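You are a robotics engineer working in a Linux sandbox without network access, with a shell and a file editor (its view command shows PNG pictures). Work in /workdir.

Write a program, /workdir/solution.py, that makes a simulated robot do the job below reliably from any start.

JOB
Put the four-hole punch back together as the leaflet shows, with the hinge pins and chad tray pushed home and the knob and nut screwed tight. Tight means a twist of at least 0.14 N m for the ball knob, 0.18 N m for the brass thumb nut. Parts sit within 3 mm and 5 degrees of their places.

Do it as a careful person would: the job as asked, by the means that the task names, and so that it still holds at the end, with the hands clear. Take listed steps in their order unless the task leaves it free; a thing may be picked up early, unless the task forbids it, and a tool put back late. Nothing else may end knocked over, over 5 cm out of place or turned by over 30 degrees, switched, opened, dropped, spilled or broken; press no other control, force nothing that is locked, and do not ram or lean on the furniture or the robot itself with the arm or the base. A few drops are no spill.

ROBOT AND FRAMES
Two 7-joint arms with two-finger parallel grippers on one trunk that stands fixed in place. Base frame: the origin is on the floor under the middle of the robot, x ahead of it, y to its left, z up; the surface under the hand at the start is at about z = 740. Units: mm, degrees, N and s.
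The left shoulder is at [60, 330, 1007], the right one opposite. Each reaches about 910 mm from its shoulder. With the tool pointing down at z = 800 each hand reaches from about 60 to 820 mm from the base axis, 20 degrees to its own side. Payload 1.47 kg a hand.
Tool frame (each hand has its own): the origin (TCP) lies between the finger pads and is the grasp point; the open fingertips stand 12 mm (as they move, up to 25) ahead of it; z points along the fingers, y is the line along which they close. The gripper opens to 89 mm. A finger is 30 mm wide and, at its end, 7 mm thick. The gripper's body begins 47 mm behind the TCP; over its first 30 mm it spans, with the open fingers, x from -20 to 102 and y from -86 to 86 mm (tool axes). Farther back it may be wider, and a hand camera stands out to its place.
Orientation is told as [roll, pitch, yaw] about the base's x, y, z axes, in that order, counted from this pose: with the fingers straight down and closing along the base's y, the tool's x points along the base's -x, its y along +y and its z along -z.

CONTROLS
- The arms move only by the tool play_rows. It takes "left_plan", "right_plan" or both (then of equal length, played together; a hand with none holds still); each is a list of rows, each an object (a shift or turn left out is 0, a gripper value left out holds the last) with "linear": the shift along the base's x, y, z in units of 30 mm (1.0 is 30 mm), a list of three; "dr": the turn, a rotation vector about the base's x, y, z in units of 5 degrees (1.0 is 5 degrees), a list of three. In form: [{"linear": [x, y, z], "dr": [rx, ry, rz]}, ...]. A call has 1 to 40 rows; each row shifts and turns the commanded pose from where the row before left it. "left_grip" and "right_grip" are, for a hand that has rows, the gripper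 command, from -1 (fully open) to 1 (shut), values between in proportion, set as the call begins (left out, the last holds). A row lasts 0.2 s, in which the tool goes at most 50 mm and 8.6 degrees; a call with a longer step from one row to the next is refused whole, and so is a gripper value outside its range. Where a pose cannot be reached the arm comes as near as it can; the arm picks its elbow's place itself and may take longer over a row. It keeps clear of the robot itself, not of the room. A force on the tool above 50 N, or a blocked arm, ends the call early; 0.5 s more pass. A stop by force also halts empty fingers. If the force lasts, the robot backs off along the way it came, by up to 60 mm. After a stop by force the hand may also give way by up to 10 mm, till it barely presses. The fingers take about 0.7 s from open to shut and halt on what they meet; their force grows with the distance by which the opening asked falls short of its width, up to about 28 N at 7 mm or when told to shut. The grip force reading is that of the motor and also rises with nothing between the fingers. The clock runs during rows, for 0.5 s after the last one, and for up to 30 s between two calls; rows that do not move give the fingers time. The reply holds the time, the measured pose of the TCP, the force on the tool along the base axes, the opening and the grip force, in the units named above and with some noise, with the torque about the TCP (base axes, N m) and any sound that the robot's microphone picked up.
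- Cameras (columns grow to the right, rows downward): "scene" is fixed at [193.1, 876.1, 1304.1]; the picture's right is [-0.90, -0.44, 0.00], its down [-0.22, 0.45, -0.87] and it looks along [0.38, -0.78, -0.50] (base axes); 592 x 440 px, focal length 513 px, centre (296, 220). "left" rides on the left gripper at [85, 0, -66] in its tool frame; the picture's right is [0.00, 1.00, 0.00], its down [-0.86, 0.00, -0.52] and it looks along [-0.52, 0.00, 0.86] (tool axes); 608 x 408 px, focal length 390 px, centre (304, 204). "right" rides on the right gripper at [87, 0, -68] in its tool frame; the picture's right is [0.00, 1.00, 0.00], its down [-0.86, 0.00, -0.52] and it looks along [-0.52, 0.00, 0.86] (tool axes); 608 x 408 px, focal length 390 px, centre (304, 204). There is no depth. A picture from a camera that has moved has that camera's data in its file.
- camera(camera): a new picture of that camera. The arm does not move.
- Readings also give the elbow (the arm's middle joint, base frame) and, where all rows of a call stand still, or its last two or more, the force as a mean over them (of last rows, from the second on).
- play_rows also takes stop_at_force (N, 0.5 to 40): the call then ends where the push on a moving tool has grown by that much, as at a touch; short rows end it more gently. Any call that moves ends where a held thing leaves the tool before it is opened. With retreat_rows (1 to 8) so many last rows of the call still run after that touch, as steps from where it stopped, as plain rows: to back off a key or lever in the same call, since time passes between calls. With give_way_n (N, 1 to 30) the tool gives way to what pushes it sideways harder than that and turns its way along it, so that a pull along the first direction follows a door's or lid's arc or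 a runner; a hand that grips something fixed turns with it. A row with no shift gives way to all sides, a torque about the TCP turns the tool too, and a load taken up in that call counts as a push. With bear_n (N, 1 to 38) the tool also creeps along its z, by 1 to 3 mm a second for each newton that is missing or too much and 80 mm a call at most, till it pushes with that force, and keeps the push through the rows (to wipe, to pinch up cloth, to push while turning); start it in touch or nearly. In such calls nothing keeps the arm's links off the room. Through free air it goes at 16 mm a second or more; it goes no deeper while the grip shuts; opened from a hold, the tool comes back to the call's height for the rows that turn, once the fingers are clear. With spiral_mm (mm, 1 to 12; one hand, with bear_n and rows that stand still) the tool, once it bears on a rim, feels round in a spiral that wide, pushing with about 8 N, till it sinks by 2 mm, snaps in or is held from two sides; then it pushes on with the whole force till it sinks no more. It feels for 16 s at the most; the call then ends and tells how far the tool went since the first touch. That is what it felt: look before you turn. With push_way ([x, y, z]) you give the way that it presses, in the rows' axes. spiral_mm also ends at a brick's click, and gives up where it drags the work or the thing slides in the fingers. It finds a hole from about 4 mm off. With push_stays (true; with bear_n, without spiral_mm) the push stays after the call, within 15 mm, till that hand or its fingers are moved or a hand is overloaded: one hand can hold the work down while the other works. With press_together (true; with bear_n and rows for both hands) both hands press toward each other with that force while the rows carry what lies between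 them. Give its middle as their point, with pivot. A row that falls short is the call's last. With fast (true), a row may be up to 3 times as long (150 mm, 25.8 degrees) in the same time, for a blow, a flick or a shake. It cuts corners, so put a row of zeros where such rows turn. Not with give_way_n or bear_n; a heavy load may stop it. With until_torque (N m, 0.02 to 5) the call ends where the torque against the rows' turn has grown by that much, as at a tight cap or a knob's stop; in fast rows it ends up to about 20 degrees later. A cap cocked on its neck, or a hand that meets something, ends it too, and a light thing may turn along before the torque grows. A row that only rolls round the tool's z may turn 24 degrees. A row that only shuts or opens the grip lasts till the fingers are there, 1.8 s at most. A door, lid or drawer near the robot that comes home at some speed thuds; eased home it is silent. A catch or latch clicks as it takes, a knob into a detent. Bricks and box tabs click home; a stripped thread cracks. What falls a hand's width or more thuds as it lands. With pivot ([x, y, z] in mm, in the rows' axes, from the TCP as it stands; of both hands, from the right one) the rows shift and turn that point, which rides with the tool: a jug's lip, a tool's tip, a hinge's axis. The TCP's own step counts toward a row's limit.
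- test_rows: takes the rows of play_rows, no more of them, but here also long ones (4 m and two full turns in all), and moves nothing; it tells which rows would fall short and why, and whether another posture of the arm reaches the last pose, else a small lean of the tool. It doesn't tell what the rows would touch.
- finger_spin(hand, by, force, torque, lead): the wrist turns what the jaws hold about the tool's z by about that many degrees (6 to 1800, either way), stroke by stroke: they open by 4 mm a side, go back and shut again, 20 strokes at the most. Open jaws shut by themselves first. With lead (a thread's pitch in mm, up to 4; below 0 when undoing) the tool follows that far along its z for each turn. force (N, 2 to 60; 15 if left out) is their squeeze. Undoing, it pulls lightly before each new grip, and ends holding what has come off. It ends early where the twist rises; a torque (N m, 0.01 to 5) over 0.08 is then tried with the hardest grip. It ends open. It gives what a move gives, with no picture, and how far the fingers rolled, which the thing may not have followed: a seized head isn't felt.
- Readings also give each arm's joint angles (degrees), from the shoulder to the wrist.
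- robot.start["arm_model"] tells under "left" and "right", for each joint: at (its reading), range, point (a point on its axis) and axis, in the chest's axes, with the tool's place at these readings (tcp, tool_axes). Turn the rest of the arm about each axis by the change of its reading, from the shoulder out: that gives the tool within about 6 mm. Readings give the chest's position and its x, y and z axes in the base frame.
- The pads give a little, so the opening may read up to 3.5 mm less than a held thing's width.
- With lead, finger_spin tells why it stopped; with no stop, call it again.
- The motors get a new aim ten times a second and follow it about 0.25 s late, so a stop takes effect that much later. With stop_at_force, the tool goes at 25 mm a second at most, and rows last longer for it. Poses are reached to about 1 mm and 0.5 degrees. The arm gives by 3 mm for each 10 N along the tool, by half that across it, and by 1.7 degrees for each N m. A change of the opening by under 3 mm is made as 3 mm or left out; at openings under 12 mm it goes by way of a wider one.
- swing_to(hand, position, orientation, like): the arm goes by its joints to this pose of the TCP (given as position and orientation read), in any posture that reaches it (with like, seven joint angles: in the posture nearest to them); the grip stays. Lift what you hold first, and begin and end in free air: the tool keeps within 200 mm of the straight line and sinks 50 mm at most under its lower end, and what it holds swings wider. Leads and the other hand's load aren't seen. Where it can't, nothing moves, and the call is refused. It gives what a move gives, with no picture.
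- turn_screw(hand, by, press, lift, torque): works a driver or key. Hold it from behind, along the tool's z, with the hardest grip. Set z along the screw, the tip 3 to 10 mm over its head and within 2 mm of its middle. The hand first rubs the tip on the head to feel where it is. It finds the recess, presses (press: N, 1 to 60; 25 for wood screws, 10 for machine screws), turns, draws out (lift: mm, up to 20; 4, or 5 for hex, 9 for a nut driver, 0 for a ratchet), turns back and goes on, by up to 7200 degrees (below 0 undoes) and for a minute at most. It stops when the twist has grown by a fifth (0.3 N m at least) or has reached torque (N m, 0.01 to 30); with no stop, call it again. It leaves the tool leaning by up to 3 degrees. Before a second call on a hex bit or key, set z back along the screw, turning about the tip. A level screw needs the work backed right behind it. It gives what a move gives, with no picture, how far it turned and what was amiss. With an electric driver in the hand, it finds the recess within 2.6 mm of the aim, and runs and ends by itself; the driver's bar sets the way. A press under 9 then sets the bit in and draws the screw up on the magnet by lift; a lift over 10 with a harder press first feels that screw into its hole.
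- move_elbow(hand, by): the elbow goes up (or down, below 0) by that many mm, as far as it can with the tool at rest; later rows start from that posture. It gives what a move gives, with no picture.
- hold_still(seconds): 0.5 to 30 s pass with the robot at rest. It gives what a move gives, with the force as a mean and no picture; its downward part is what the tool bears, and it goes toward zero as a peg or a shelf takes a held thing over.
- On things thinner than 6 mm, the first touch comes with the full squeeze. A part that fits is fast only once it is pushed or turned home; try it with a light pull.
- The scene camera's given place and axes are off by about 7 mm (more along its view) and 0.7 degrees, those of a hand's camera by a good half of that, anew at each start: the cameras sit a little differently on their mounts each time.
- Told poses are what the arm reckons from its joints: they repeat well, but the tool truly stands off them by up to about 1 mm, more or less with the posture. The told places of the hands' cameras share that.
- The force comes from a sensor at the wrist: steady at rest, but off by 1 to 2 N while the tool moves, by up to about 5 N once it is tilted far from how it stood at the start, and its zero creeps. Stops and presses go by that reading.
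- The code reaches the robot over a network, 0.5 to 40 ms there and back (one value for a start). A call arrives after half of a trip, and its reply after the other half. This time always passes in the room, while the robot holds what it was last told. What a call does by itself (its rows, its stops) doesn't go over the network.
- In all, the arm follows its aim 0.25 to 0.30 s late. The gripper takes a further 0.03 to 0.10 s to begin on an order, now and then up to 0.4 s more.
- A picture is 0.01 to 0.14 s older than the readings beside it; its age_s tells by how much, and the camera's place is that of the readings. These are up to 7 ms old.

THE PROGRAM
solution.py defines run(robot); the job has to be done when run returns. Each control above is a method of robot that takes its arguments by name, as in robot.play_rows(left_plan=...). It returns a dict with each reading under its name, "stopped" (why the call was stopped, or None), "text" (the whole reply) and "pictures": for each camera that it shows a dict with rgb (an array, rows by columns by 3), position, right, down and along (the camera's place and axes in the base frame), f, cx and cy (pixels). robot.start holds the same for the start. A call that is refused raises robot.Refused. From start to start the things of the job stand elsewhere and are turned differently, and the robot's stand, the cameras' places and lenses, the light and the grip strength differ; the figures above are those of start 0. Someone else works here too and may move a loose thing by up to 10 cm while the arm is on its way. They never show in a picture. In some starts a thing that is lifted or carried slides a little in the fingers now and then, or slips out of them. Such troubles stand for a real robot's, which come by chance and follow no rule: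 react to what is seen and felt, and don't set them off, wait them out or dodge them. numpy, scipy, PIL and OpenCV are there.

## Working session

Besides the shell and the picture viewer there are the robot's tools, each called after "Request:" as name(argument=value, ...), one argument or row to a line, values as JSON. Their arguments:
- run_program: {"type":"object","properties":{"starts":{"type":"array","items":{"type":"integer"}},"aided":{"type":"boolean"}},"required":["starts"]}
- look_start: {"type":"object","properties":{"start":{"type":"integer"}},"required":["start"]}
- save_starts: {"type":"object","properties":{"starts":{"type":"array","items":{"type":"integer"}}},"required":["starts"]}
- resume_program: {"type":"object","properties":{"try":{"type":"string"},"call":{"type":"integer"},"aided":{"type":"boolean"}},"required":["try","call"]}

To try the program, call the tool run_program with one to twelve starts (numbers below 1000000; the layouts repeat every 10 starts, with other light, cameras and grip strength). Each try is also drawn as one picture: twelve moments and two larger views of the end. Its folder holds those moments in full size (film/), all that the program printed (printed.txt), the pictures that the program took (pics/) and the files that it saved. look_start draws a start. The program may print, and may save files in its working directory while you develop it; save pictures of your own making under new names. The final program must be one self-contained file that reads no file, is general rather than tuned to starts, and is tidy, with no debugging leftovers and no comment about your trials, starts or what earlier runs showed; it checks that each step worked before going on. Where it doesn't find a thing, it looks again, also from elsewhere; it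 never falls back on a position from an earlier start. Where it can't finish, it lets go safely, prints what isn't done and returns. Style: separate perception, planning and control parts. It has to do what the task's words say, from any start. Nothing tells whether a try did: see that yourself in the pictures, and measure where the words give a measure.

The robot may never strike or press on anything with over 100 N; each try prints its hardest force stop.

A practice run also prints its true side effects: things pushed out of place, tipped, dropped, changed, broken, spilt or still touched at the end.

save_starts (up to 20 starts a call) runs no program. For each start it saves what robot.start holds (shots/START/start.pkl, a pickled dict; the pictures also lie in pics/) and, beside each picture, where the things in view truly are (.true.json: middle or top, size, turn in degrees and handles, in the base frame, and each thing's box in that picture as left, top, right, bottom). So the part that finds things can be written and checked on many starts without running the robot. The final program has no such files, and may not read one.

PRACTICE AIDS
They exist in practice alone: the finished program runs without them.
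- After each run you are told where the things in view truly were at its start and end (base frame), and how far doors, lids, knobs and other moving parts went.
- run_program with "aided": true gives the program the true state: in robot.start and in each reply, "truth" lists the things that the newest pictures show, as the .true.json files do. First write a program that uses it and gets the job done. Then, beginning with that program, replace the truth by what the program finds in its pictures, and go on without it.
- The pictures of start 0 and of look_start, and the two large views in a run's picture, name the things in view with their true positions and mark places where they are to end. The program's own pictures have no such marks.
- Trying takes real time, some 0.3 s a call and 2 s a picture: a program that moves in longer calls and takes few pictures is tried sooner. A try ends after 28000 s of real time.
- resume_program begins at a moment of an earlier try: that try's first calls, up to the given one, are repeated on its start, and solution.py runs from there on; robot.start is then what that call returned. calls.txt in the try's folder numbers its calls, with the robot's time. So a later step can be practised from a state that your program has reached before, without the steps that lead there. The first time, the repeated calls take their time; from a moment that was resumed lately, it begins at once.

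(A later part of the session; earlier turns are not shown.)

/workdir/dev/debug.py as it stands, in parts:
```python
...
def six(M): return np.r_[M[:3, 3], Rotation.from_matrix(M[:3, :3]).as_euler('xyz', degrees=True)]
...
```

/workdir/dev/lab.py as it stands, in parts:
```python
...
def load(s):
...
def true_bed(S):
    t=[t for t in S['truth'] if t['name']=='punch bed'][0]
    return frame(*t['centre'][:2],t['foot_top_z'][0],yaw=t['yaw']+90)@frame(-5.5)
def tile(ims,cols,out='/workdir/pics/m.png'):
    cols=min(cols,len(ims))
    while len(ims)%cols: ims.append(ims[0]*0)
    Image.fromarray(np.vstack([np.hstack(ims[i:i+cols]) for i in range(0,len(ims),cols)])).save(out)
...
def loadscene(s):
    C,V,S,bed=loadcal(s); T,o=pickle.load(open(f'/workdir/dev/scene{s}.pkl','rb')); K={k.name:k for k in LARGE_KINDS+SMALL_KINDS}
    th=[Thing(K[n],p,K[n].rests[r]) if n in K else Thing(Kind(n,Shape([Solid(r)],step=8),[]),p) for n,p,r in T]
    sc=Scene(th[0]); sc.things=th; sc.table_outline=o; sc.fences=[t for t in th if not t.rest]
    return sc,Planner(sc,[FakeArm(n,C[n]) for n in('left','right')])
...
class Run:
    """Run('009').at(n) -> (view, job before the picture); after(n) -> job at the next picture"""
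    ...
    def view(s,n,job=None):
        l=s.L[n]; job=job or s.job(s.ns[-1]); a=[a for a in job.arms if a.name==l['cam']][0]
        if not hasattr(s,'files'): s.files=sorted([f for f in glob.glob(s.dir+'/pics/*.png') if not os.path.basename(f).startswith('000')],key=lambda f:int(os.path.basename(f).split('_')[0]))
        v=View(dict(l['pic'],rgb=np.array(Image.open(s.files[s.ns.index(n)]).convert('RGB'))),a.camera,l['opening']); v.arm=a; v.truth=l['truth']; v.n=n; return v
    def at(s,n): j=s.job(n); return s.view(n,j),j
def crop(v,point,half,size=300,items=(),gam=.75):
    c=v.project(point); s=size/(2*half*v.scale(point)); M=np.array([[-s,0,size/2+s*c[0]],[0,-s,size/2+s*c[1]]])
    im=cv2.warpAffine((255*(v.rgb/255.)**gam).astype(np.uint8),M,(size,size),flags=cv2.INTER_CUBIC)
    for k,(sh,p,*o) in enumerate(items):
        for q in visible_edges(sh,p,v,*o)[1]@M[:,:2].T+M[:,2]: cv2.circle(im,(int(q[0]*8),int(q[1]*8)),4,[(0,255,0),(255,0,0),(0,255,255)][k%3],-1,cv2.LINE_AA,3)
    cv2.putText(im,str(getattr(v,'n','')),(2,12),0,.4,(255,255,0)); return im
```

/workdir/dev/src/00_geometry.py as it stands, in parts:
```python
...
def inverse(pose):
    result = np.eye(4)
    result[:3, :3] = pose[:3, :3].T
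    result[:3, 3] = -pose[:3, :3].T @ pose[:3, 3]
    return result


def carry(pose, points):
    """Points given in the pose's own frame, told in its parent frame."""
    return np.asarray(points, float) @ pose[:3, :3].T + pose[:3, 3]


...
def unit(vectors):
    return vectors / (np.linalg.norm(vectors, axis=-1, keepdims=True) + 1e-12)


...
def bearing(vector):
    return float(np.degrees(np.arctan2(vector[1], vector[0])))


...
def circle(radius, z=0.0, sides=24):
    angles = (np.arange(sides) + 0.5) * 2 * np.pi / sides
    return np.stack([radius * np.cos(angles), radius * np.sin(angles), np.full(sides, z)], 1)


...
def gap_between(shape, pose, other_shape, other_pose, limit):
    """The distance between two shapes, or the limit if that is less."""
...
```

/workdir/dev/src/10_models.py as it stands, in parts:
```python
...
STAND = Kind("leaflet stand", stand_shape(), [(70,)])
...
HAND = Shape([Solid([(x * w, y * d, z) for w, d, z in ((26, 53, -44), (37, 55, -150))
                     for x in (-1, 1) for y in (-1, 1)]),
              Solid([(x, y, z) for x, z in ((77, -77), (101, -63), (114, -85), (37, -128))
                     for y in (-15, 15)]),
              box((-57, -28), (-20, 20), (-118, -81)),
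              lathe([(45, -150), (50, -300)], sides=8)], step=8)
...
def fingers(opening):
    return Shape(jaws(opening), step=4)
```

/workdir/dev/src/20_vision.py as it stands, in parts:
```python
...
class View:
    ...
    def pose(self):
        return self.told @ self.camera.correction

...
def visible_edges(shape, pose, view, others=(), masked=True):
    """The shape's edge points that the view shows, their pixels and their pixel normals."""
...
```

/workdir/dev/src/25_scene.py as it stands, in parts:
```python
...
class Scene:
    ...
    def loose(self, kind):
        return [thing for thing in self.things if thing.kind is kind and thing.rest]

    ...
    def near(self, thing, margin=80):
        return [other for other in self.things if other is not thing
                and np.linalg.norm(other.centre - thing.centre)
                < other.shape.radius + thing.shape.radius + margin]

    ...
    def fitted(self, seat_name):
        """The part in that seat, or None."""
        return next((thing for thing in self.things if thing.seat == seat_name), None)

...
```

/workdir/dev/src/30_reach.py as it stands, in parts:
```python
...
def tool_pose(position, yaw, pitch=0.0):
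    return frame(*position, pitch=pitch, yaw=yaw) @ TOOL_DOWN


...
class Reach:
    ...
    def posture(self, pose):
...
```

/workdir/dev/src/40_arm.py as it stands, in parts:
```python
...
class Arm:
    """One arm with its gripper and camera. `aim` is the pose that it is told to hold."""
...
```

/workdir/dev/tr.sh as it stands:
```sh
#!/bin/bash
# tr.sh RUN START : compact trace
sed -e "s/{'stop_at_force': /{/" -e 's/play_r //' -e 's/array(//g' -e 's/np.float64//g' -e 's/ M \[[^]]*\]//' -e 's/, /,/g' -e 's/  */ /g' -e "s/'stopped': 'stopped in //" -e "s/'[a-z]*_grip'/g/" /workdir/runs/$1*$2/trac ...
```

Request:
run_program(
  starts=[70,73,76,77,78],
  aided=true,
)

```text
start 70: the program ran to its end; ended at 266 s after 161 calls; force stops 0; side effects: none; picture: runs/026_start70/film.png
truly, at the start (base frame, mm): punch bed middle [619.0, 12.0, 784.0], turned -91.0 degrees; punch head middle [495.0, -112.0, 745.0], turned -136.0 degrees; return spring middle [655.0, 514.0, 743.0], turned 33.0 degrees; punch pin middle [854.0, 255.0, 756.0], turned -107.0 degrees; punch head middle [538.0, -408.0, 745.0], turned 96.0 degrees; return spring middle [612.0, 383.0, 743.0], turned 24.0 degrees; punch pin middle [760.0, 410.0, 756.0], turned 25.0 degrees; punch head middle [572.0, -241.0, 745.0], turned -97.0 degrees; return spring middle [427.0, 99.0, 743.0], turned -95.0 degrees; punch pin middle [611.0, 327.0, 756.0], turned 36.0 degrees; punch head middle [684.0, -309.0, 745.0], turned 123.0 degrees; return spring middle [714.0, 364.0, 743.0], turned 38.0 degrees; punch pin middle [705.0, 485.0, 756.0], turned 6.0 degrees; punch lever plate middle [456.0, 292.0, 743.0], turned -91.0 degrees; hinge pin middle [419.0, 51.0, 739.0], turned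 -37.0 degrees; hinge pin middle [359.0, -25.0, 739.0], turned -8.0 degrees
truly, at the end (base frame, mm): punch bed middle [619.0, 12.0, 784.0], turned -91.0 degrees; punch head middle [632.0, 132.0, 771.0], turned -91.0 degrees; return spring middle [655.0, 514.0, 743.0], turned 33.0 degrees; punch pin middle [854.0, 255.0, 756.0], turned -107.0 degrees; punch head middle [629.0, -28.0, 771.0], turned -91.0 degrees; return spring middle [612.0, 383.0, 743.0], turned 24.0 degrees; punch pin middle [760.0, 410.0, 756.0], turned 25.0 degrees; punch head middle [631.0, 52.0, 771.0], turned -91.0 degrees; return spring middle [427.0, 99.0, 743.0], turned -95.0 degrees; punch pin middle [611.0, 327.0, 756.0], turned 36.0 degrees; punch head middle [628.0, -108.0, 771.0], turned -91.0 degrees; return spring middle [611.0, -107.0, 790.0], turned 9.0 degrees; punch pin middle [705.0, 485.0, 756.0], turned 6.0 degrees; punch lever plate middle [456.0, 292.0, 743.0], turned -91.0 degrees; hinge pin middle [419.0, 51.0, 739.0], turned -37.0 degrees; hinge pin middle [359.0, -25.0, 739.0], turned -8.0 degrees
Trouble: the right arm stopped in row 3 (right hand): the held thing left the tool; the commanded pose is now the measured one.
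 at call 48
Trouble: the left arm fell short of its aim.
 at call 153
Trouble: the left arm fell short of its aim.
 at call 154
Trouble: the left arm fell short of its aim.
 at call 155
Trouble: the left arm fell short of its aim.
 at call 156
Trouble: the left arm fell short of its aim.
 at call 157
Trouble: the left arm fell short of its aim.
left ['return spring 2']
ain and again")
<run_path>.Lost: the same step failed again and again

start 73: the program ran to its end; ended at 1136 s after 606 calls; force stops 0; side effects: none; picture: runs/026_start73/film.png
truly, at the start (base frame, mm): punch bed middle [555.0, 28.0, 793.0], turned -91.0 degrees; punch head middle [454.0, -278.0, 754.0], turned 134.0 degrees; return spring middle [521.0, 514.0, 752.0], turned -148.0 degrees; punch pin middle [681.0, 476.0, 765.0], turned -63.0 degrees; punch head middle [658.0, -275.0, 754.0], turned -32.0 degrees; return spring middle [494.0, 345.0, 752.0], turned -86.0 degrees; punch pin middle [464.0, 308.0, 765.0], turned 49.0 degrees; punch head middle [367.0, -1.0, 754.0], turned 162.0 degrees; return spring middle [704.0, 351.0, 752.0], turned 89.0 degrees; punch pin middle [729.0, 432.0, 765.0], turned 12.0 degrees; punch head middle [554.0, -382.0, 754.0], turned -58.0 degrees; return spring middle [552.0, 372.0, 752.0], turned -26.0 degrees; punch pin middle [497.0, 402.0, 765.0], turned 119.0 degrees; punch lever plate middle [343.0, 324.0, 752.0], turned -81.0 degrees; hinge pin middle [392.0, 79.0, 749.0], turned 7.0 degrees; hinge pin middle [339.0, 132.0, 749.0], turned 8.0 degrees
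truly, at the end (base frame, mm): punch bed middle [555.0, 28.0, 793.0], turned -91.0 degrees; punch head middle [565.0, 68.0, 780.0], turned -90.0 degrees; punch head middle [563.0, -92.0, 780.0], turned -91.0 degrees; return spring middle [548.0, 68.0, 798.0], turned -117.0 degrees; punch pin middle [550.0, 149.0, 795.0], turned 33.0 degrees; punch head middle [567.0, 148.0, 780.0], turned -91.0 degrees; return spring middle [546.0, -92.0, 798.0], turned 57.0 degrees; punch pin middle [546.0, -92.0, 795.0], turned -27.0 degrees; punch head middle [564.0, -12.0, 780.0], turned -90.0 degrees; return spring middle [549.0, 149.0, 798.0], turned 97.0 degrees; punch lever plate middle [532.0, 28.0, 831.0], turned -91.0 degrees; hinge pin middle [593.0, 179.0, 834.0], turned -180.0 degrees; paper stop middle [526.0, 189.0, 774.0], turned 89.0 degrees; chad tray middle [518.0, 29.0, 757.0], turned -91.0 degrees; ball knob middle [481.0, 29.0, 843.0], turned -97.0 degrees; brass thumb nut middle [526.0, 189.0, 788.0], turned -117.0 degrees
Trouble: the punch head is not where it was.
 at call 45
Trouble: the left arm stopped in row 12 (left hand): the held thing left the tool; the commanded pose is now the measured one.
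 at call 185
Trouble: the left arm stopped in row 5 (left hand): the held thing left the tool; the commanded pose is now the measured one.
 at call 249
Trouble: the left arm stopped in row 5 (left hand): the held thing left the tool; the commanded pose is now the measured one.
 at call 474
left []

start 76: the program ran to its end; ended at 423 s after 189 calls; force stops 6, the hardest at 178 N; side effects: none; picture: runs/026_start76/film.png
truly, at the start (base frame, mm): punch bed middle [549.0, 173.0, 789.0], turned -86.0 degrees; punch head middle [443.0, 56.0, 750.0], turned -109.0 degrees; return spring middle [524.0, 587.0, 748.0], turned -92.0 degrees; punch pin middle [440.0, 259.0, 761.0], turned 108.0 degrees; punch head middle [531.0, -136.0, 750.0], turned 109.0 degrees; return spring middle [637.0, 428.0, 748.0], turned 22.0 degrees; punch pin middle [485.0, 411.0, 761.0], turned 75.0 degrees; punch head middle [582.0, -205.0, 750.0], turned 91.0 degrees; return spring middle [469.0, 489.0, 748.0], turned 112.0 degrees; punch pin middle [562.0, 596.0, 761.0], turned -3.0 degrees; punch head middle [753.0, -115.0, 750.0], turned 19.0 degrees; return spring middle [428.0, 118.0, 748.0], turned -160.0 degrees; punch pin middle [387.0, 144.0, 761.0], turned -63.0 degrees; punch lever plate middle [358.0, 422.0, 748.0], turned -85.0 degrees; hinge pin middle [324.0, 219.0, 744.0], turned -26.0 degrees; hinge pin middle [336.0, 94.0, 744.0], turned -3.0 degrees
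truly, at the end (base frame, mm): punch bed middle [549.0, 173.0, 789.0], turned -86.0 degrees; punch head middle [556.0, 214.0, 776.0], turned -86.0 degrees; return spring middle [524.0, 587.0, 748.0], turned -92.0 degrees; punch pin middle [440.0, 259.0, 761.0], turned 108.0 degrees; punch head middle [562.0, 134.0, 776.0], turned -86.0 degrees; return spring middle [637.0, 428.0, 748.0], turned 22.0 degrees; punch pin middle [485.0, 411.0, 761.0], turned 75.0 degrees; punch head middle [568.0, 54.0, 776.0], turned -85.0 degrees; return spring middle [469.0, 489.0, 748.0], turned 112.0 degrees; punch pin middle [562.0, 596.0, 761.0], turned -3.0 degrees; return spring middle [428.0, 118.0, 748.0], turned -160.0 degrees; punch pin middle [387.0, 144.0, 761.0], turned -63.0 degrees; punch lever plate middle [358.0, 422.0, 748.0], turned -85.0 degrees; hinge pin middle [324.0, 219.0, 744.0], turned -26.0 degrees; hinge pin middle [336.0, 94.0, 744.0], turned -3.0 degrees; paper stop middle [408.0, 209.0, 744.0], turned 40.0 degrees
Trouble: the fingers missed the punch head.
 at call 48
Trouble: the right arm stopped in row 3 (right hand): the force on the tool passed its limit at 149 N (the readings are from after the stop); the commanded pose is now the measured one.
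 at call 133
Trouble: the right arm stopped in row 3 (right hand): the force on the tool passed its limit at 142 N (the readings are from after the stop); the commanded pose is now the measured one.
 at call 144
Trouble: the right arm stopped in row 3 (right hand): the force on the tool passed its limit at 170 N (the readings are from after the stop); the commanded pose is now the measured one.
 at call 155
Trouble: the right arm stopped in row 3 (right hand): the force on the tool passed its limit at 122 N (the readings are from after the stop); the commanded pose is now the measured one.
 at call 166
Trouble: the right arm stopped in row 3 (right hand): the force on the tool passed its limit at 78 N (the readings are from after the stop); the commanded pose is now the measured one.
 at call 177
Trouble: the right arm stopped in row 3 (right hand): the force on the tool passed its limit at 178 N (the readings are from after the stop); the commanded pose is now the measured one.
left ['punch head 4']
ain and again")
<run_path>.Lost: the same step failed again and again

start 77: the program ran to its end; ended at 933 s after 494 calls; force stops 0; side effects: none; picture: runs/026_start77/film.png
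truly, at the start (base frame, mm): punch bed middle [551.0, -154.0, 794.0], turned -91.0 degrees; punch head middle [260.0, -312.0, 754.0], turned -176.0 degrees; return spring middle [619.0, 276.0, 752.0], turned -102.0 degrees; punch pin middle [520.0, 202.0, 765.0], turned 61.0 degrees; punch head middle [535.0, -599.0, 754.0], turned -29.0 degrees; return spring middle [720.0, 73.0, 752.0], turned -48.0 degrees; punch pin middle [431.0, -115.0, 765.0], turned -128.0 degrees; punch head middle [572.0, -412.0, 754.0], turned -92.0 degrees; return spring middle [639.0, 77.0, 752.0], turned 162.0 degrees; punch pin middle [463.0, -48.0, 765.0], turned -109.0 degrees; punch head middle [455.0, -482.0, 754.0], turned 69.0 degrees; return spring middle [700.0, 214.0, 752.0], turned 79.0 degrees; punch pin middle [537.0, 342.0, 765.0], turned 58.0 degrees; punch lever plate middle [350.0, 102.0, 753.0], turned -91.0 degrees; hinge pin middle [355.0, -196.0, 749.0], turned -15.0 degrees; hinge pin middle [277.0, -145.0, 749.0], turned 6.0 degrees
truly, at the end (base frame, mm): punch bed middle [551.0, -154.0, 794.0], turned -91.0 degrees; punch head middle [564.0, -35.0, 780.0], turned -91.0 degrees; return spring middle [547.0, -35.0, 799.0], turned -133.0 degrees; punch pin middle [547.0, -34.0, 795.0], turned 46.0 degrees; punch head middle [559.0, -275.0, 780.0], turned -90.0 degrees; return spring middle [542.0, -275.0, 799.0], turned 10.0 degrees; punch pin middle [542.0, -275.0, 795.0], turned -159.0 degrees; punch head middle [562.0, -115.0, 780.0], turned -91.0 degrees; return spring middle [545.0, -115.0, 798.0], turned -109.0 degrees; punch head middle [561.0, -194.0, 780.0], turned -92.0 degrees; punch pin middle [545.0, -115.0, 795.0], turned 26.0 degrees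; punch lever plate middle [528.0, -154.0, 831.0], turned -91.0 degrees; hinge pin middle [584.0, -306.0, 834.0], turned -176.0 degrees; hinge pin middle [590.0, -5.0, 834.0], turned -172.0 degrees; paper stop middle [524.0, 7.0, 774.0], turned -91.0 degrees; chad tray middle [515.0, -154.0, 757.0], turned -91.0 degrees
left []

start 78: the program ran to its end; ended at 1130 s after 591 calls; force stops 0; side effects: none; picture: runs/026_start78/film.png
truly, at the start (base frame, mm): punch bed middle [603.0, 36.0, 786.0], turned -87.0 degrees; punch head middle [606.0, -294.0, 746.0], turned 57.0 degrees; return spring middle [382.0, 449.0, 744.0], turned -177.0 degrees; punch pin middle [608.0, 521.0, 757.0], turned -24.0 degrees; punch head middle [729.0, -274.0, 746.0], turned 116.0 degrees; return spring middle [563.0, 289.0, 744.0], turned 114.0 degrees; punch pin middle [685.0, 272.0, 739.0], turned -170.0 degrees; punch head middle [486.0, -261.0, 746.0], turned 63.0 degrees; return spring middle [693.0, 358.0, 744.0], turned 102.0 degrees; punch pin middle [609.0, 446.0, 757.0], turned -51.0 degrees; punch head middle [515.0, -373.0, 746.0], turned -71.0 degrees; return spring middle [548.0, 356.0, 744.0], turned -126.0 degrees; punch pin middle [535.0, 520.0, 757.0], turned -20.0 degrees; punch lever plate middle [397.0, 261.0, 745.0], turned -109.0 degrees; hinge pin middle [401.0, 23.0, 741.0], turned 32.0 degrees; hinge pin middle [469.0, -164.0, 741.0], turned 40.0 degrees
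truly, at the end (base frame, mm): punch bed middle [603.0, 36.0, 786.0], turned -87.0 degrees; punch head middle [611.0, 77.0, 773.0], turned -87.0 degrees; return spring middle [591.0, 156.0, 791.0], turned 155.0 degrees; punch head middle [619.0, -83.0, 773.0], turned -87.0 degrees; punch head middle [608.0, 157.0, 773.0], turned -87.0 degrees; punch head middle [615.0, -3.0, 773.0], turned -87.0 degrees; punch pin middle [591.0, 156.0, 788.0], turned -62.0 degrees; punch lever plate middle [581.0, 36.0, 823.0], turned -87.0 degrees; hinge pin middle [632.0, 188.0, 827.0], turned 5.0 degrees; paper stop middle [565.0, 195.0, 766.0], turned -88.0 degrees; chad tray middle [566.0, 34.0, 749.0], turned -87.0 degrees; ball knob middle [530.0, 33.0, 835.0], turned 3.0 degrees; brass thumb nut middle [565.0, 195.0, 781.0], turned 97.0 degrees; grey printer plug middle [443.0, 629.0, 739.0], turned -178.0 degrees; grey printer plug middle [487.0, 631.0, 739.0], turned -178.0 degrees; desk speaker middle [617.0, 639.0, 797.0], turned -88.0 degrees
Trouble: the left arm fell short of its aim.
 at call 299
Trouble: the paper stop does not go in.
 at call 409
Trouble: the thumb nut is not where it was.
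 at call 459
left []
```

```bash
cd /workdir/dev; ./tr.sh 026 76 | awk -F'[][]' '$2>=122 && $2<=134' | cut -c1-250; echo; ./tr.sh 026 70 | awk -F'[][]' '$2>=146 && $2<=155' | cut -c1-250; echo;  ./tr.sh 026 78 | awk -F'[][]' '$2>=294 && $2<=301' | cut -c1-250
```

```text
[122] 219.9 l 7 [548.7,213.5,819.2] [-0.1,-0.1,4.4] F [0.0,0.1,-1.6] w 24.0 27.7 j7 -166.7 el 1269.2 
[123] held [ 0.01 0.01 -0.03] [ 0.01 -0.06 -0.02] 0.73
[123] refit [ 0.02 -0.29 -0.3 0. 0. -0.03] 0.71
[123] insert [549.89 212.71 794.06] [ 0. -0.06 4.43]
[124] 221.0 l 2 [549.7,212.7,813.8] [-0.1,-0.1,4.4] F [-0.1,0.2,-1.6] w 24.0 27.9 j7 -166.8 el 1267.1 
[125] 225.1 l 23 {6} [549.8,212.5,794.3] [-0.1,-0.2,4.4] F [0.1,-0.2,-0.3] w 24.0 27.5 j7 -167.2 el 1261.1 {row 18 (left hand): touch'}
[126] 226.1 l 1 {g: 0.28} [549.8,212.5,794.3] [-0.1,-0.2,4.4] F [0.0,0.2,0.1] w 31.6 0.1 j7 -167.2 el 1261.1 
[127] 227.6 l 5 [549.7,212.5,834.0] [-0.1,-0.2,4.4] F [-0.2,0.2,0.0] w 31.6 0.0 j7 -165.8 el 1273.0 
[128] shortfall punch head 3 [0.5 0.67]
[128] ===== punch head 4
[128] stopover 12s 6.3
[128] pick punch head [ 830.9 -143.33 749.24] right 6.3 [ 0. 20. -149.82] [ -0. 20. -45.] [-10.45 16.4 26.69]
[129] 242.0 r 1 {g: -0.49} [329.1,-480.3,1049.9] [0.1,0.1,-60.0] F [-0.7,-0.1,-0.2] w 66.8 0.1 j7 -142.9 el 1278.0 
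[130] 245.6 l 11 [330.6,479.8,1049.7] [0.3,-0.1,59.9] F [-0.1,-0.1,0.1] w 31.6 0.0 j7 -134.3 el 1269.8 
[131] 249.6 r 17 [766.7,-180.3,820.7] [0.1,20.2,-149.8] F [-0.4,-0.3,-0.1] w 66.8 0.0 j7 -28.1 el 1170.0 
[132] confirms punch head [0.12 0.59 0. 0. 0. 0.4 ] 0.65 True
[133] 250.7 r 3 [799.9,-162.5,814.7] [-0.2,20.3,-149.9] F [-0.6,0.0,0.3] w 66.8 0.0 j7 -25.8 el 1129.0 {row 3 (right hand): the force on the tool passed its limit at 149 N (the readings are from after the stop); the commanded pose is now the measured
[133] TROUBLE
[133] ===== recover 133
[134] 257.8 r 32 [722.1,-142.4,951.6] [0.0,-5.5,0.0] F [0.3,0.1,0.1] w 66.8 0.0 j7 -156.8 el 1181.0 {'stops so far': '1,the hardest at 149 N'}

[146] held [0.02 0.02 0.04] [-0. 0.02 0. ] 0.6
[146] refit [ 0.34 0.49 -0.06 0. 0. -0.01] 0.65
[146] insert [ 615.98 -108.77 815.23] [ -0. -0.04 -15.97]
[147] 251.4 l 2 [615.5,-108.6,823.6] [0.0,0.2,-16.0] F [-0.8,-0.6,-0.1] w 12.0 27.9 j7 -159.4 el 1072.1 
[148] 254.3 l 15 {6} [616.2,-108.8,814.3] [0.0,0.1,-16.0] F [0.1,-0.7,0.9] w 12.0 28.1 j7 -159.1 el 1069.1 {row 11 (left hand): touch'}
[149] 255.2 l 1 {g: 0.55} [616.1,-108.8,814.2] [0.0,0.1,-16.0] F [-0.7,-0.5,0.3] w 20.0 0.1 j7 -159.1 el 1069.1 
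[150] 256.7 l 5 [615.2,-109.0,853.8] [0.0,0.1,-16.0] F [-0.9,-0.4,0.0] w 20.0 0.0 j7 -160.4 el 1080.1 
[151] shortfall return spring 1 [-0.5 0.59]
[151] ===== return spring 2
[151] pick return spring [655.41 514.36 742.23] left 0.7 [ 0. 0. 30.] [ 0. 0. -16.04] [ 0. 0. 35.87]
[152] 258.0 l 1 {g: 0.39} [615.2,-108.9,853.7] [0.0,0.1,-16.0] F [-0.7,-0.3,0.0] w 26.8 0.1 j7 -160.4 el 1080.1 
[153] 259.6 l 23 [621.6,-72.4,897.3] [0.2,0.4,-13.4] F [-1.0,-0.6,0.3] w 26.8 0.0 j7 -158.4 el 1100.0 {'left hand out of reach,approached as far as the arm can': 'row 4 (row 4: joint 4 at its end (1 is at the shoulder); short by 39.0 mm and 3.0 degre
[153] TROUBLE
[153] ===== recover 153
[154] 260.5 l 17 [623.3,-68.6,899.2] [0.1,0.3,-12.8] F [-0.6,-0.6,0.1] w 26.8 0.0 j7 -157.9 el 1102.0 {'left hand out of reach,approached as far as the arm can': 'row 1 (row 1: joint 4 at its end (1 is at the shoulder); short by 34.0 mm and 3.0 degre
[154] TROUBLE
[154] ===== recover 154
[155] 261.4 l 17 [623.8,-64.2,899.0] [0.4,0.7,-12.8] F [-0.6,-0.4,0.0] w 26.8 0.0 j7 -158.2 el 1101.9 {'left hand out of reach,approached as far as the arm can': 'row 1 (row 1: joint 4 at its end (1 is at the shoulder); short by 33.0 mm and 3.0 degre
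[155] TROUBLE
[155] ===== recover 155

[294] 532.4 l 1 {g: 0.47} [632.5,213.0,847.4] [0.2,0.3,-87.3] F [0.0,0.6,0.2] w 23.5 0.0 j7 125.0 el 1211.9 
[295] 534.0 l 5 [632.1,212.8,887.6] [0.2,0.3,-87.3] F [0.1,0.2,0.0] w 23.5 0.0 j7 123.6 el 1222.9 
[296] shortfall left hinge pin [2. 0.44]
[296] ===== ball knob
[296] pick ball knob [496.17 -74.33 753.64] left 0.1 [ 0. 0. -30.] [ 0. 0. -12.17] [ 0. 0. 40.48]
[297] 535.4 l 1 {g: -0.17} [632.0,212.8,887.4] [0.1,0.3,-87.3] F [0.1,0.3,-0.1] w 51.5 0.2 j7 123.6 el 1222.9 
[298] 543.8 l 40 [550.0,-69.6,883.6] [-0.1,0.0,-3.1] F [-0.1,0.0,-0.3] w 51.5 0.1 j7 -112.3 el 1096.0 {'left hand out of reach,approached as far as the arm can': 'row 35 (row 35: joint 1 at its end (1 is at the shoulder); short by 4.0 mm and 3.0 degr
[299] 544.8 l 2 [550.0,-69.3,883.7] [0.0,0.0,-3.0] F [0.1,0.2,-0.2] w 51.5 0.0 j7 -112.2 el 1096.0 
[299] TROUBLE
[299] ===== recover 299
[300] 545.6 l 8 [549.8,-68.8,891.3] [0.0,0.0,-3.0] F [0.1,0.7,0.0] w 51.5 0.0 j7 -112.5 el 1099.1 {'left hand out of reach,approached as far as the arm can': 'row 1 (row 1: joint 1 at its end (1 is at the shoulder); short by 16.0 mm and 0.0 degrees)'
[301] 552.0 swing_ l 0 {'hand': 'left','position': [330.0,480.0,1050.0],'orientation': [0.0,0.0,60.0],'like': [-58.1,-50.5,39.7,124.2,29.8,97.7,154.1]} [330.3,480.2,1050.5] [0.2,0.0,60.2] F [0.1,0.5,0.0] w 51.5 0.1 j7 175.5 el 1213.7 
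```

```bash
cd /workdir/dev; cat > t20.py <<'E'
exec(open('/workdir/dev/lab.py').read())
R=Run('026_start76'); v,j=R.at(132); sc=j.scene; st=sc.loose(STAND)[0]; print(six(st.pose),st.score)
Arm.pose=property(lambda a:a.aim)
tool=tool_pose([799.9,-162.5,814.7],-149.9,20.3)
for t in sc.things:
    g=[gap_between(s,tool,t.shape,t.pose,80) for s in (HAND,fingers(67))]
    if min(g)<80: print(t.kind.name,g)
print(j.arms[0].reach.posture(tool)); print(R.ns)
V=[R.view(n) for n in (132,135,137,139)]
ims=[]
for v in V:
    im=v.rgb.copy()
    for q in visible_edges(st.shape,st.pose,v)[1]: cv2.circle(im,tuple(q.round().astype(int).tolist()),1,(0,255,0),-1)
    ims.append(cv2.resize(im[::-1,::-1],None,fx=.75,fy=.75))
tile(ims,2)
E
python t20.py; ls ../runs/026_start76/film | head -20
```

```text
[640.37 164.4  736.24   0.     0.     3.33] 0.7256084132141621
leaflet stand [np.float64(55.10010223169622), np.float64(47.50893727881211)]
punch head [80, np.float64(31.028390516284283)]
Posture(stretch=np.float64(605.8607766900491), room=np.float64(430.8607766900491), bend=np.float64(40.71894795491122), twist=np.float64(155.0898455397923), elbow=np.float64(1129.6940719808733))
[4, 7, 9, 11, 13, 15, 17, 19, 21, 23, 26, 28, 30, 32, 34, 36, 38, 40, 44, 53, 55, 57, 60, 62, 64, 67, 69, 71, 74, 80, 82, 89, 92, 98, 100, 111, 115, 121, 123, 128, 132, 136, 138, 140, 143, 147, 149, 151, 154, 158, 160, 162, 165, 169, 171, 173, 176, 180, 182, 184, 187]
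00_0s.png
01_27s.png
02_47s.png
03_81s.png
04_105s.png
05_128s.png
06_157s.png
07_192s.png
08_242s.png
09_300s.png
10_351s.png
11_423s.pngTraceback (most recent call last):
  File "/workdir/dev/t20.py", line 9, in <module>
    V=[R.view(n) for n in (132,135,137,139)]
       ~~~~~~^^^
  File "<string>", line 74, in view
KeyError: 135
```

View /workdir/pics/m.png

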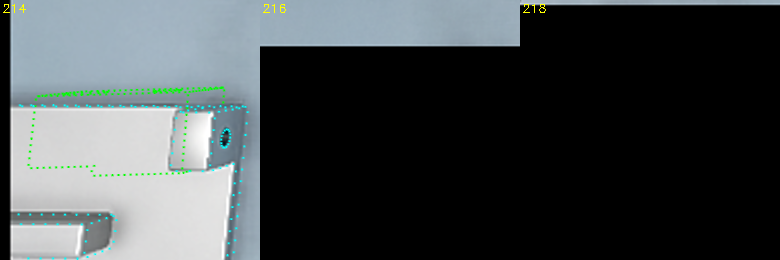

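```bash
cd /workdir/dev; sed -i 's/(132,135,137,139)/(132,136,138)/; s/; print(R.ns)//; s/^tile(ims,2)/ims.append(cv2.resize(np.array(Image.open(R.dir+"\/film\/09_300s.png").convert("RGB")),ims[0].shape[1::-1])); tile(ims,2)/' t20.py; python t20.py >/dev/null; grep -E '^\[(133|144|155)\] [0-9]' ../runs/026_start76/trace.txt | cut -c1-600
```

```text
[133] 250.7 play_r r 3  [799.9, -162.5, 814.7] [-0.2, 20.3, -149.9] F [-0.6, 0.0, 0.3] M [-0.01, -0.06, -0.01] w 66.8 0.0 j7 -25.8 el 1129.0 {'stopped': 'stopped in row 3 (right hand): the force on the tool passed its limit at 149 N (the readings are from after the stop); the commanded pose is now the measured one', 'stops so far': '1, the hardest at 149 N'}
[144] 284.2 play_r r 3  [799.7, -159.6, 813.9] [-0.2, 20.3, -149.7] F [-2.0, -0.5, -0.5] M [0.1, -0.28, 0.02] w 66.8 0.0 j7 -25.3 el 1128.2 {'stopped': 'stopped in row 3 (right hand): the force on the tool passed its limit at 142 N (the readings are from after the stop); the commanded pose is now the measured one', 'stops so far': '2, the hardest at 149 N'}
[155] 317.9 play_r r 3  [800.1, -159.8, 816.0] [0.2, 20.2, -149.5] F [-3.3, 0.1, -1.4] M [-0.04, -0.29, 0.11] w 66.8 0.0 j7 -24.8 el 1129.1 {'stopped': 'stopped in row 3 (right hand): the force on the tool passed its limit at 170 N (the readings are from after the stop); the commanded pose is now the measured one', 'stops so far': '3, the hardest at 170 N'}
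```

View /workdir/pics/m.png

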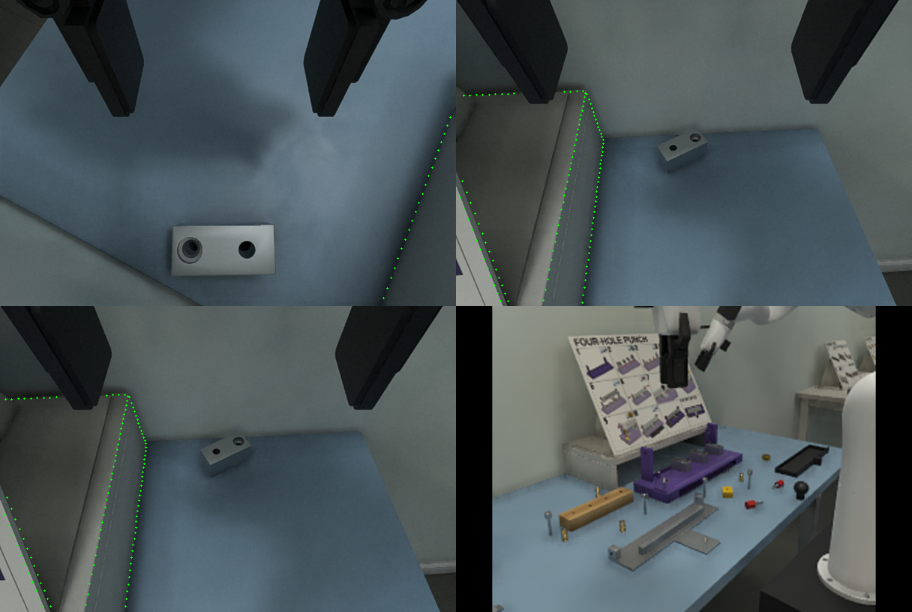

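```bash
cd /workdir/dev; cat > t21.py <<'E'
exec(open('/workdir/dev/lab.py').read())
for f in sorted(glob.glob('/workdir/shots/*/start.pkl')+glob.glob('/workdir/runs/*/start.pkl'))[:24]:
    S=pickle.load(open(f,'rb')); print(f.split('/')[-2][-4:],*[np.round(S[k]).astype(int).tolist() for k in('left_position','left_orientation','left_joint angles','right_joint angles')])
print(S['arm_model']['left']['range'],S['arm_model']['right']['range'])
for s in range(60,70):
    sc,P=loadscene(s); st=sc.loose(STAND)[0]; r=cv2.minAreaRect(sc.table_outline); b=cv2.boxPoints(r); b=b[b[:,0].argsort()][2:]
    c=carry(st.pose,[(202,225,0),(202,-225,0)]); n=unit((b[0]-b[1])[::-1]*[1,-1]); n*=np.sign(n[0])
    print(s,b.round().tolist(),round(bearing(n),1),(b[0]-c[:,:2])@n,round(bearing(st.pose[:,0]),1))
E
python t21.py | sed 's/, /,/g'
```

```text
rt60 [362,149,1089] [0,0,0] [63,-27,-24,120,-11,85,-138] [65,-19,-35,114,-11,81,-147]
rt61 [367,136,1080] [0,0,0] [48,-23,-12,120,-5,82,-143] [41,-8,-11,112,-2,76,-150]
rt62 [363,512,1095] [0,0,0] [-71,-29,30,119,14,87,135] [42,4,7,93,0,83,-131]
rt63 [395,241,1075] [0,0,0] [45,-28,-23,124,-11,83,-154] [37,-7,-7,112,-1,75,-150]
rt64 [416,205,1055] [0,0,0] [72,-28,-41,122,-19,81,-143] [91,-38,-58,122,-32,82,-135]
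rt65 [397,503,1057] [0,0,0] [-58,-22,25,122,9,79,144] [24,9,16,101,-2,70,-139]
rt66 [410,341,1067] [0,0,0] [-64,-40,44,123,26,88,152] [30,2,5,107,0,71,-145]
rt67 [460,48,976] [0,0,0] [23,4,12,111,-1,65,-144] [85,-50,-43,119,-32,101,-132]
rt68 [400,233,1054] [0,0,0] [46,-27,-24,126,-11,79,-153] [42,-13,-3,113,-1,80,-141]
rt69 [417,200,1058] [0,0,0] [72,-27,-41,121,-18,81,-143] [65,-12,-34,114,-7,76,-147]
0 [393,245,1053] [0,0,0] [61,-34,-35,127,-19,82,-147] [54,-19,-16,118,-5,80,-140]
1 [397,238,1050] [0,0,0] [69,-36,-40,127,-23,83,-143] [66,-22,-38,123,-14,75,-146]
10 [413,210,1028] [0,0,0] [71,-30,-42,127,-20,77,-143] [66,-19,-36,115,-11,81,-147]
12 [397,462,1042] [0,0,0] [-56,-26,28,127,12,77,147] [26,18,16,83,-5,80,-139]
14 [364,145,1087] [0,0,0] [57,-26,-20,120,-8,84,-140] [66,-23,-37,119,-14,80,-146]
15 [451,473,1031] [0,0,0] [-54,-14,31,119,7,73,154] [28,10,13,96,-2,74,-138]
16 [243,687,1039] [0,0,0] [-97,-18,30,121,9,75,109] [7,8,28,98,-4,75,-145]
17 [379,100,1068] [0,0,0] [48,-17,-10,118,-3,79,-141] [65,-31,-36,122,-18,84,-146]
18 [367,282,1076] [0,0,0] [34,-35,-18,129,-10,85,-160] [27,-4,4,108,0,76,-149]
19 [360,156,1095] [0,0,0] [59,-28,-22,120,-10,86,-139] [61,-29,-23,121,-11,86,-139]
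2 [374,533,1093] [0,0,0] [-61,-22,22,116,8,84,139] [36,13,8,92,-2,76,-137]
20 [467,258,1025] [0,0,0] [92,-39,-63,118,-35,83,-140] [48,-9,-19,118,-3,70,-150]
22 [383,474,1099] [0,0,0] [-57,-27,25,118,11,87,145] [46,6,5,94,0,81,-130]
24 [435,159,1032] [0,0,0] [39,-13,-13,120,-3,73,-153] [108,-44,-80,102,-43,88,-146]
[[-175.0,175.0],[-116.0,118.0],[-175.0,175.0],[-3.0,181.0],[-175.0,175.0],[-95.0,178.0],[-175.0,175.0]] [[-175.0,175.0],[-116.0,118.0],[-175.0,175.0],[-3.0,181.0],[-175.0,175.0],[-95.0,178.0],[-175.0,175.0]]
60 [[869.0,-485.0],[964.0,793.0]] -4.3 [6.67 6.74] -4.3
61 [[794.0,-575.0],[898.0,689.0]] -4.7 [5.65 5.4 ] -4.7
62 [[728.0,952.0],[868.0,-288.0]] 6.4 [6.04 6.16] 6.4
63 [[834.0,-461.0],[881.0,838.0]] -2.1 [6.8  6.48] -2.0
64 [[899.0,-475.0],[907.0,872.0]] -0.4 [7.08 8.12] -0.5
65 [[770.0,974.0],[836.0,-355.0]] 2.9 [8.62 8.38] 2.9
66 [[804.0,949.0],[877.0,-314.0]] 3.3 [6.5  6.26] 3.3
67 [[813.0,-665.0],[872.0,590.0]] -2.7 [6.37 6.81] -2.8
68 [[866.0,823.0],[915.0,-463.0]] 2.2 [6.93 7.16] 2.1
69 [[841.0,-601.0],[956.0,667.0]] -5.2 [7.1  7.78] -5.3
```

```bash
cd /workdir/runs; grep -h "out of reach" 026*/trace.txt 025*/trace.txt | wc -l;  grep -h "out of reach" 026*/trace.txt | sed 's/.*{//' | cut -c1-420 | awk 'NR==1||NR>8' | head -12; grep -rh "would fall short" */printed.txt | head -3 | cut -c1-700
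```

```text
22
'left hand out of reach, approached as far as the arm can': 'row 4 (row 4: joint 4 at its end (1 is at the shoulder); short by 39.0 mm and 3.0 degrees)'}
'left hand out of reach, approached as far as the arm can': 'row 1 (row 1: joint 4 at its end (1 is at the shoulder); short by 37.0 mm and 4.0 degrees)'}
'left hand out of reach, approached as far as the arm can': 'row 35 (row 35: joint 1 at its end (1 is at the shoulder); short by 4.0 mm and 3.0 degrees)'}
'left hand out of reach, approached as far as the arm can': 'row 1 (row 1: joint 1 at its end (1 is at the shoulder); short by 16.0 mm and 0.0 degrees)'}
'left hand out of reach, approached as far as the arm can': 'row 1'}
{'stopped': None, 'text': 'left hand would fall short: row 2, 3 (row 2: the arm is stretched; short by 89.0 mm and 0.0 degrees; no clear posture reaches the last pose from here)', 'left hand would fall short': 'row 2, 3 (row 2: the arm is stretched; short by 89.0 mm and 0.0 degrees; no clear posture reaches the last pose from here)', 'truth': [{'name': 'punch bed', 'centre': [619.0, 12.0, 792.0], 'size': [356.0, 112.0, 105.0], 'yaw': -91.0, 'tilt': 0, 'foot_top_z': [740.0, 845.0]}, {'name': 'punch head', 'centre': [495.0, -112.0, 753.0], 'size': [24.0, 51.0, 26.0], 'yaw': -136.0, 'tilt': 0, 'foot_top_z': [740.0, 766.0]}, {'name': 'return spring', 'centre': [655.0, 514.0, 751.0], 'size': [12.
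{'stopped': None, 'text': 'left hand would fall short: row 5 (row 5: joint 7 at its end (1 is at the shoulder); short by 2.0 mm and 11.0 degrees; another posture of the arm reaches the last pose)', 'left hand would fall short': 'row 5 (row 5: joint 7 at its end (1 is at the shoulder); short by 2.0 mm and 11.0 degrees; another posture of the arm reaches the last pose)', 'truth': [{'name': 'punch bed', 'centre': [619.0, 12.0, 792.0], 'size': [356.0, 112.0, 105.0], 'yaw': -91.0, 'tilt': 0, 'foot_top_z': [740.0, 845.0]}, {'name': 'punch head', 'centre': [495.0, -112.0, 753.0], 'size': [24.0, 51.0, 26.0], 'yaw': -136.0, 'tilt': 0, 'foot_top_z': [740.0, 766.0]}, {'name': 'return spring', 'centre':
```

```bash
cd /workdir/dev; ./tr.sh 026 73 | sed -n '/===== right hinge/,/===== ball/p' | grep -A4 -E 'insert' | cut -c1-170; cat > t22.py <<'E'
exec(open('/workdir/dev/lab.py').read())
import re
ims=[]
for r in sys.argv[1:]:
    R=Run(r)
    for m in re.finditer(r'\[(\d+)\] shortfall (\w+ hinge pin) (.*)',open(R.dir+'/trace.txt').read()):
        v,j=R.at(int(m[1])); t=j.scene.fitted(m[2]); tb=true_bed(dict(truth=v.truth)) if any(u['name']=='punch bed' for u in v.truth) else j.scene.bed.pose
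        print(r,m[2],m[3],[(carry(inverse(j.scene.bed.pose),u['centre']),u['size']) for u in v.truth if u['name']=='hinge pin' and np.linalg.norm(u['centre']-t.centre)<9])
        ims.append(crop(v,t.centre,28,220,[(t.shape,t.pose,j.scene.near(t))]))
tile(ims,4)
E
python t22.py 026_start73 026_start77
```

```text
[350] insert [ 587.68 -146.29 852.2 ] [ 0. 0.07 88.8 ]
[351] 636.3 r 2 [586.6,-172.6,851.6] [0.0,-0.1,88.9] F [0.0,0.1,-0.6] w 15.7 27.8 j7 104.5 el 1256.9 
[352] 641.2 r 28 {6} [587.0,-147.2,852.7] [0.0,0.1,88.8] F [0.5,-1.4,0.3] w 15.7 27.5 j7 107.3 el 1253.1 {row 22 (right hand): touch'}
[353] 642.2 r 1 {g: 0.47} [587.2,-147.2,851.6] [0.0,0.1,88.8] F [-0.3,0.0,-0.4] w 23.5 0.0 j7 107.3 el 1253.1 
[354] 643.8 r 5 [587.0,-147.1,892.0] [0.0,0.1,88.8] F [-0.1,0.2,-0.5] w 23.5 0.0 j7 107.8 el 1261.9 
--
[367] insert [594.16 201.74 852.6 ] [ 0. 0.09 -91.04]
[368] 669.4 l 2 [595.3,228.8,852.3] [-0.2,0.0,-91.2] F [-0.2,-0.8,-0.2] w 15.7 27.8 j7 103.2 el 1258.9 
[369] 671.4 l 28 {6} [594.8,225.3,852.9] [-0.2,0.0,-91.3] F [-0.1,-1.0,-0.2] w 15.7 27.8 j7 103.5 el 1259.0 {row 7 (left hand): touch'}
[370] 672.4 l 2 [594.6,228.7,853.3] [-0.2,0.0,-91.2] F [-0.1,-1.1,-0.4] w 15.7 28.3 j7 103.2 el 1260.2 
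[371] 677.2 l 28 {6} [594.3,202.0,854.0] [-0.2,0.0,-91.3] F [-0.4,-0.2,-0.4] w 15.7 28.7 j7 106.1 el 1257.2 {row 22 (left hand): touch'}
026_start73 right hinge pin [1.   0.65] [(array([  41.83, -150.13,   94.28]), [17.0, 17.0, 44.0])]
026_start73 left hinge pin [1.   0.53] [(array([ 41.07, 150.15,  94.91]), [17.0, 17.0, 44.0])]
026_start77 right hinge pin [0.5  0.64] [(array([  41.26, -150.54,   94.46]), [17.0, 17.0, 44.0])]
026_start77 left hinge pin [1.   0.59] [(array([ 42.49, 148.29,  94.46]), [17.0, 17.0, 44.0])]
```

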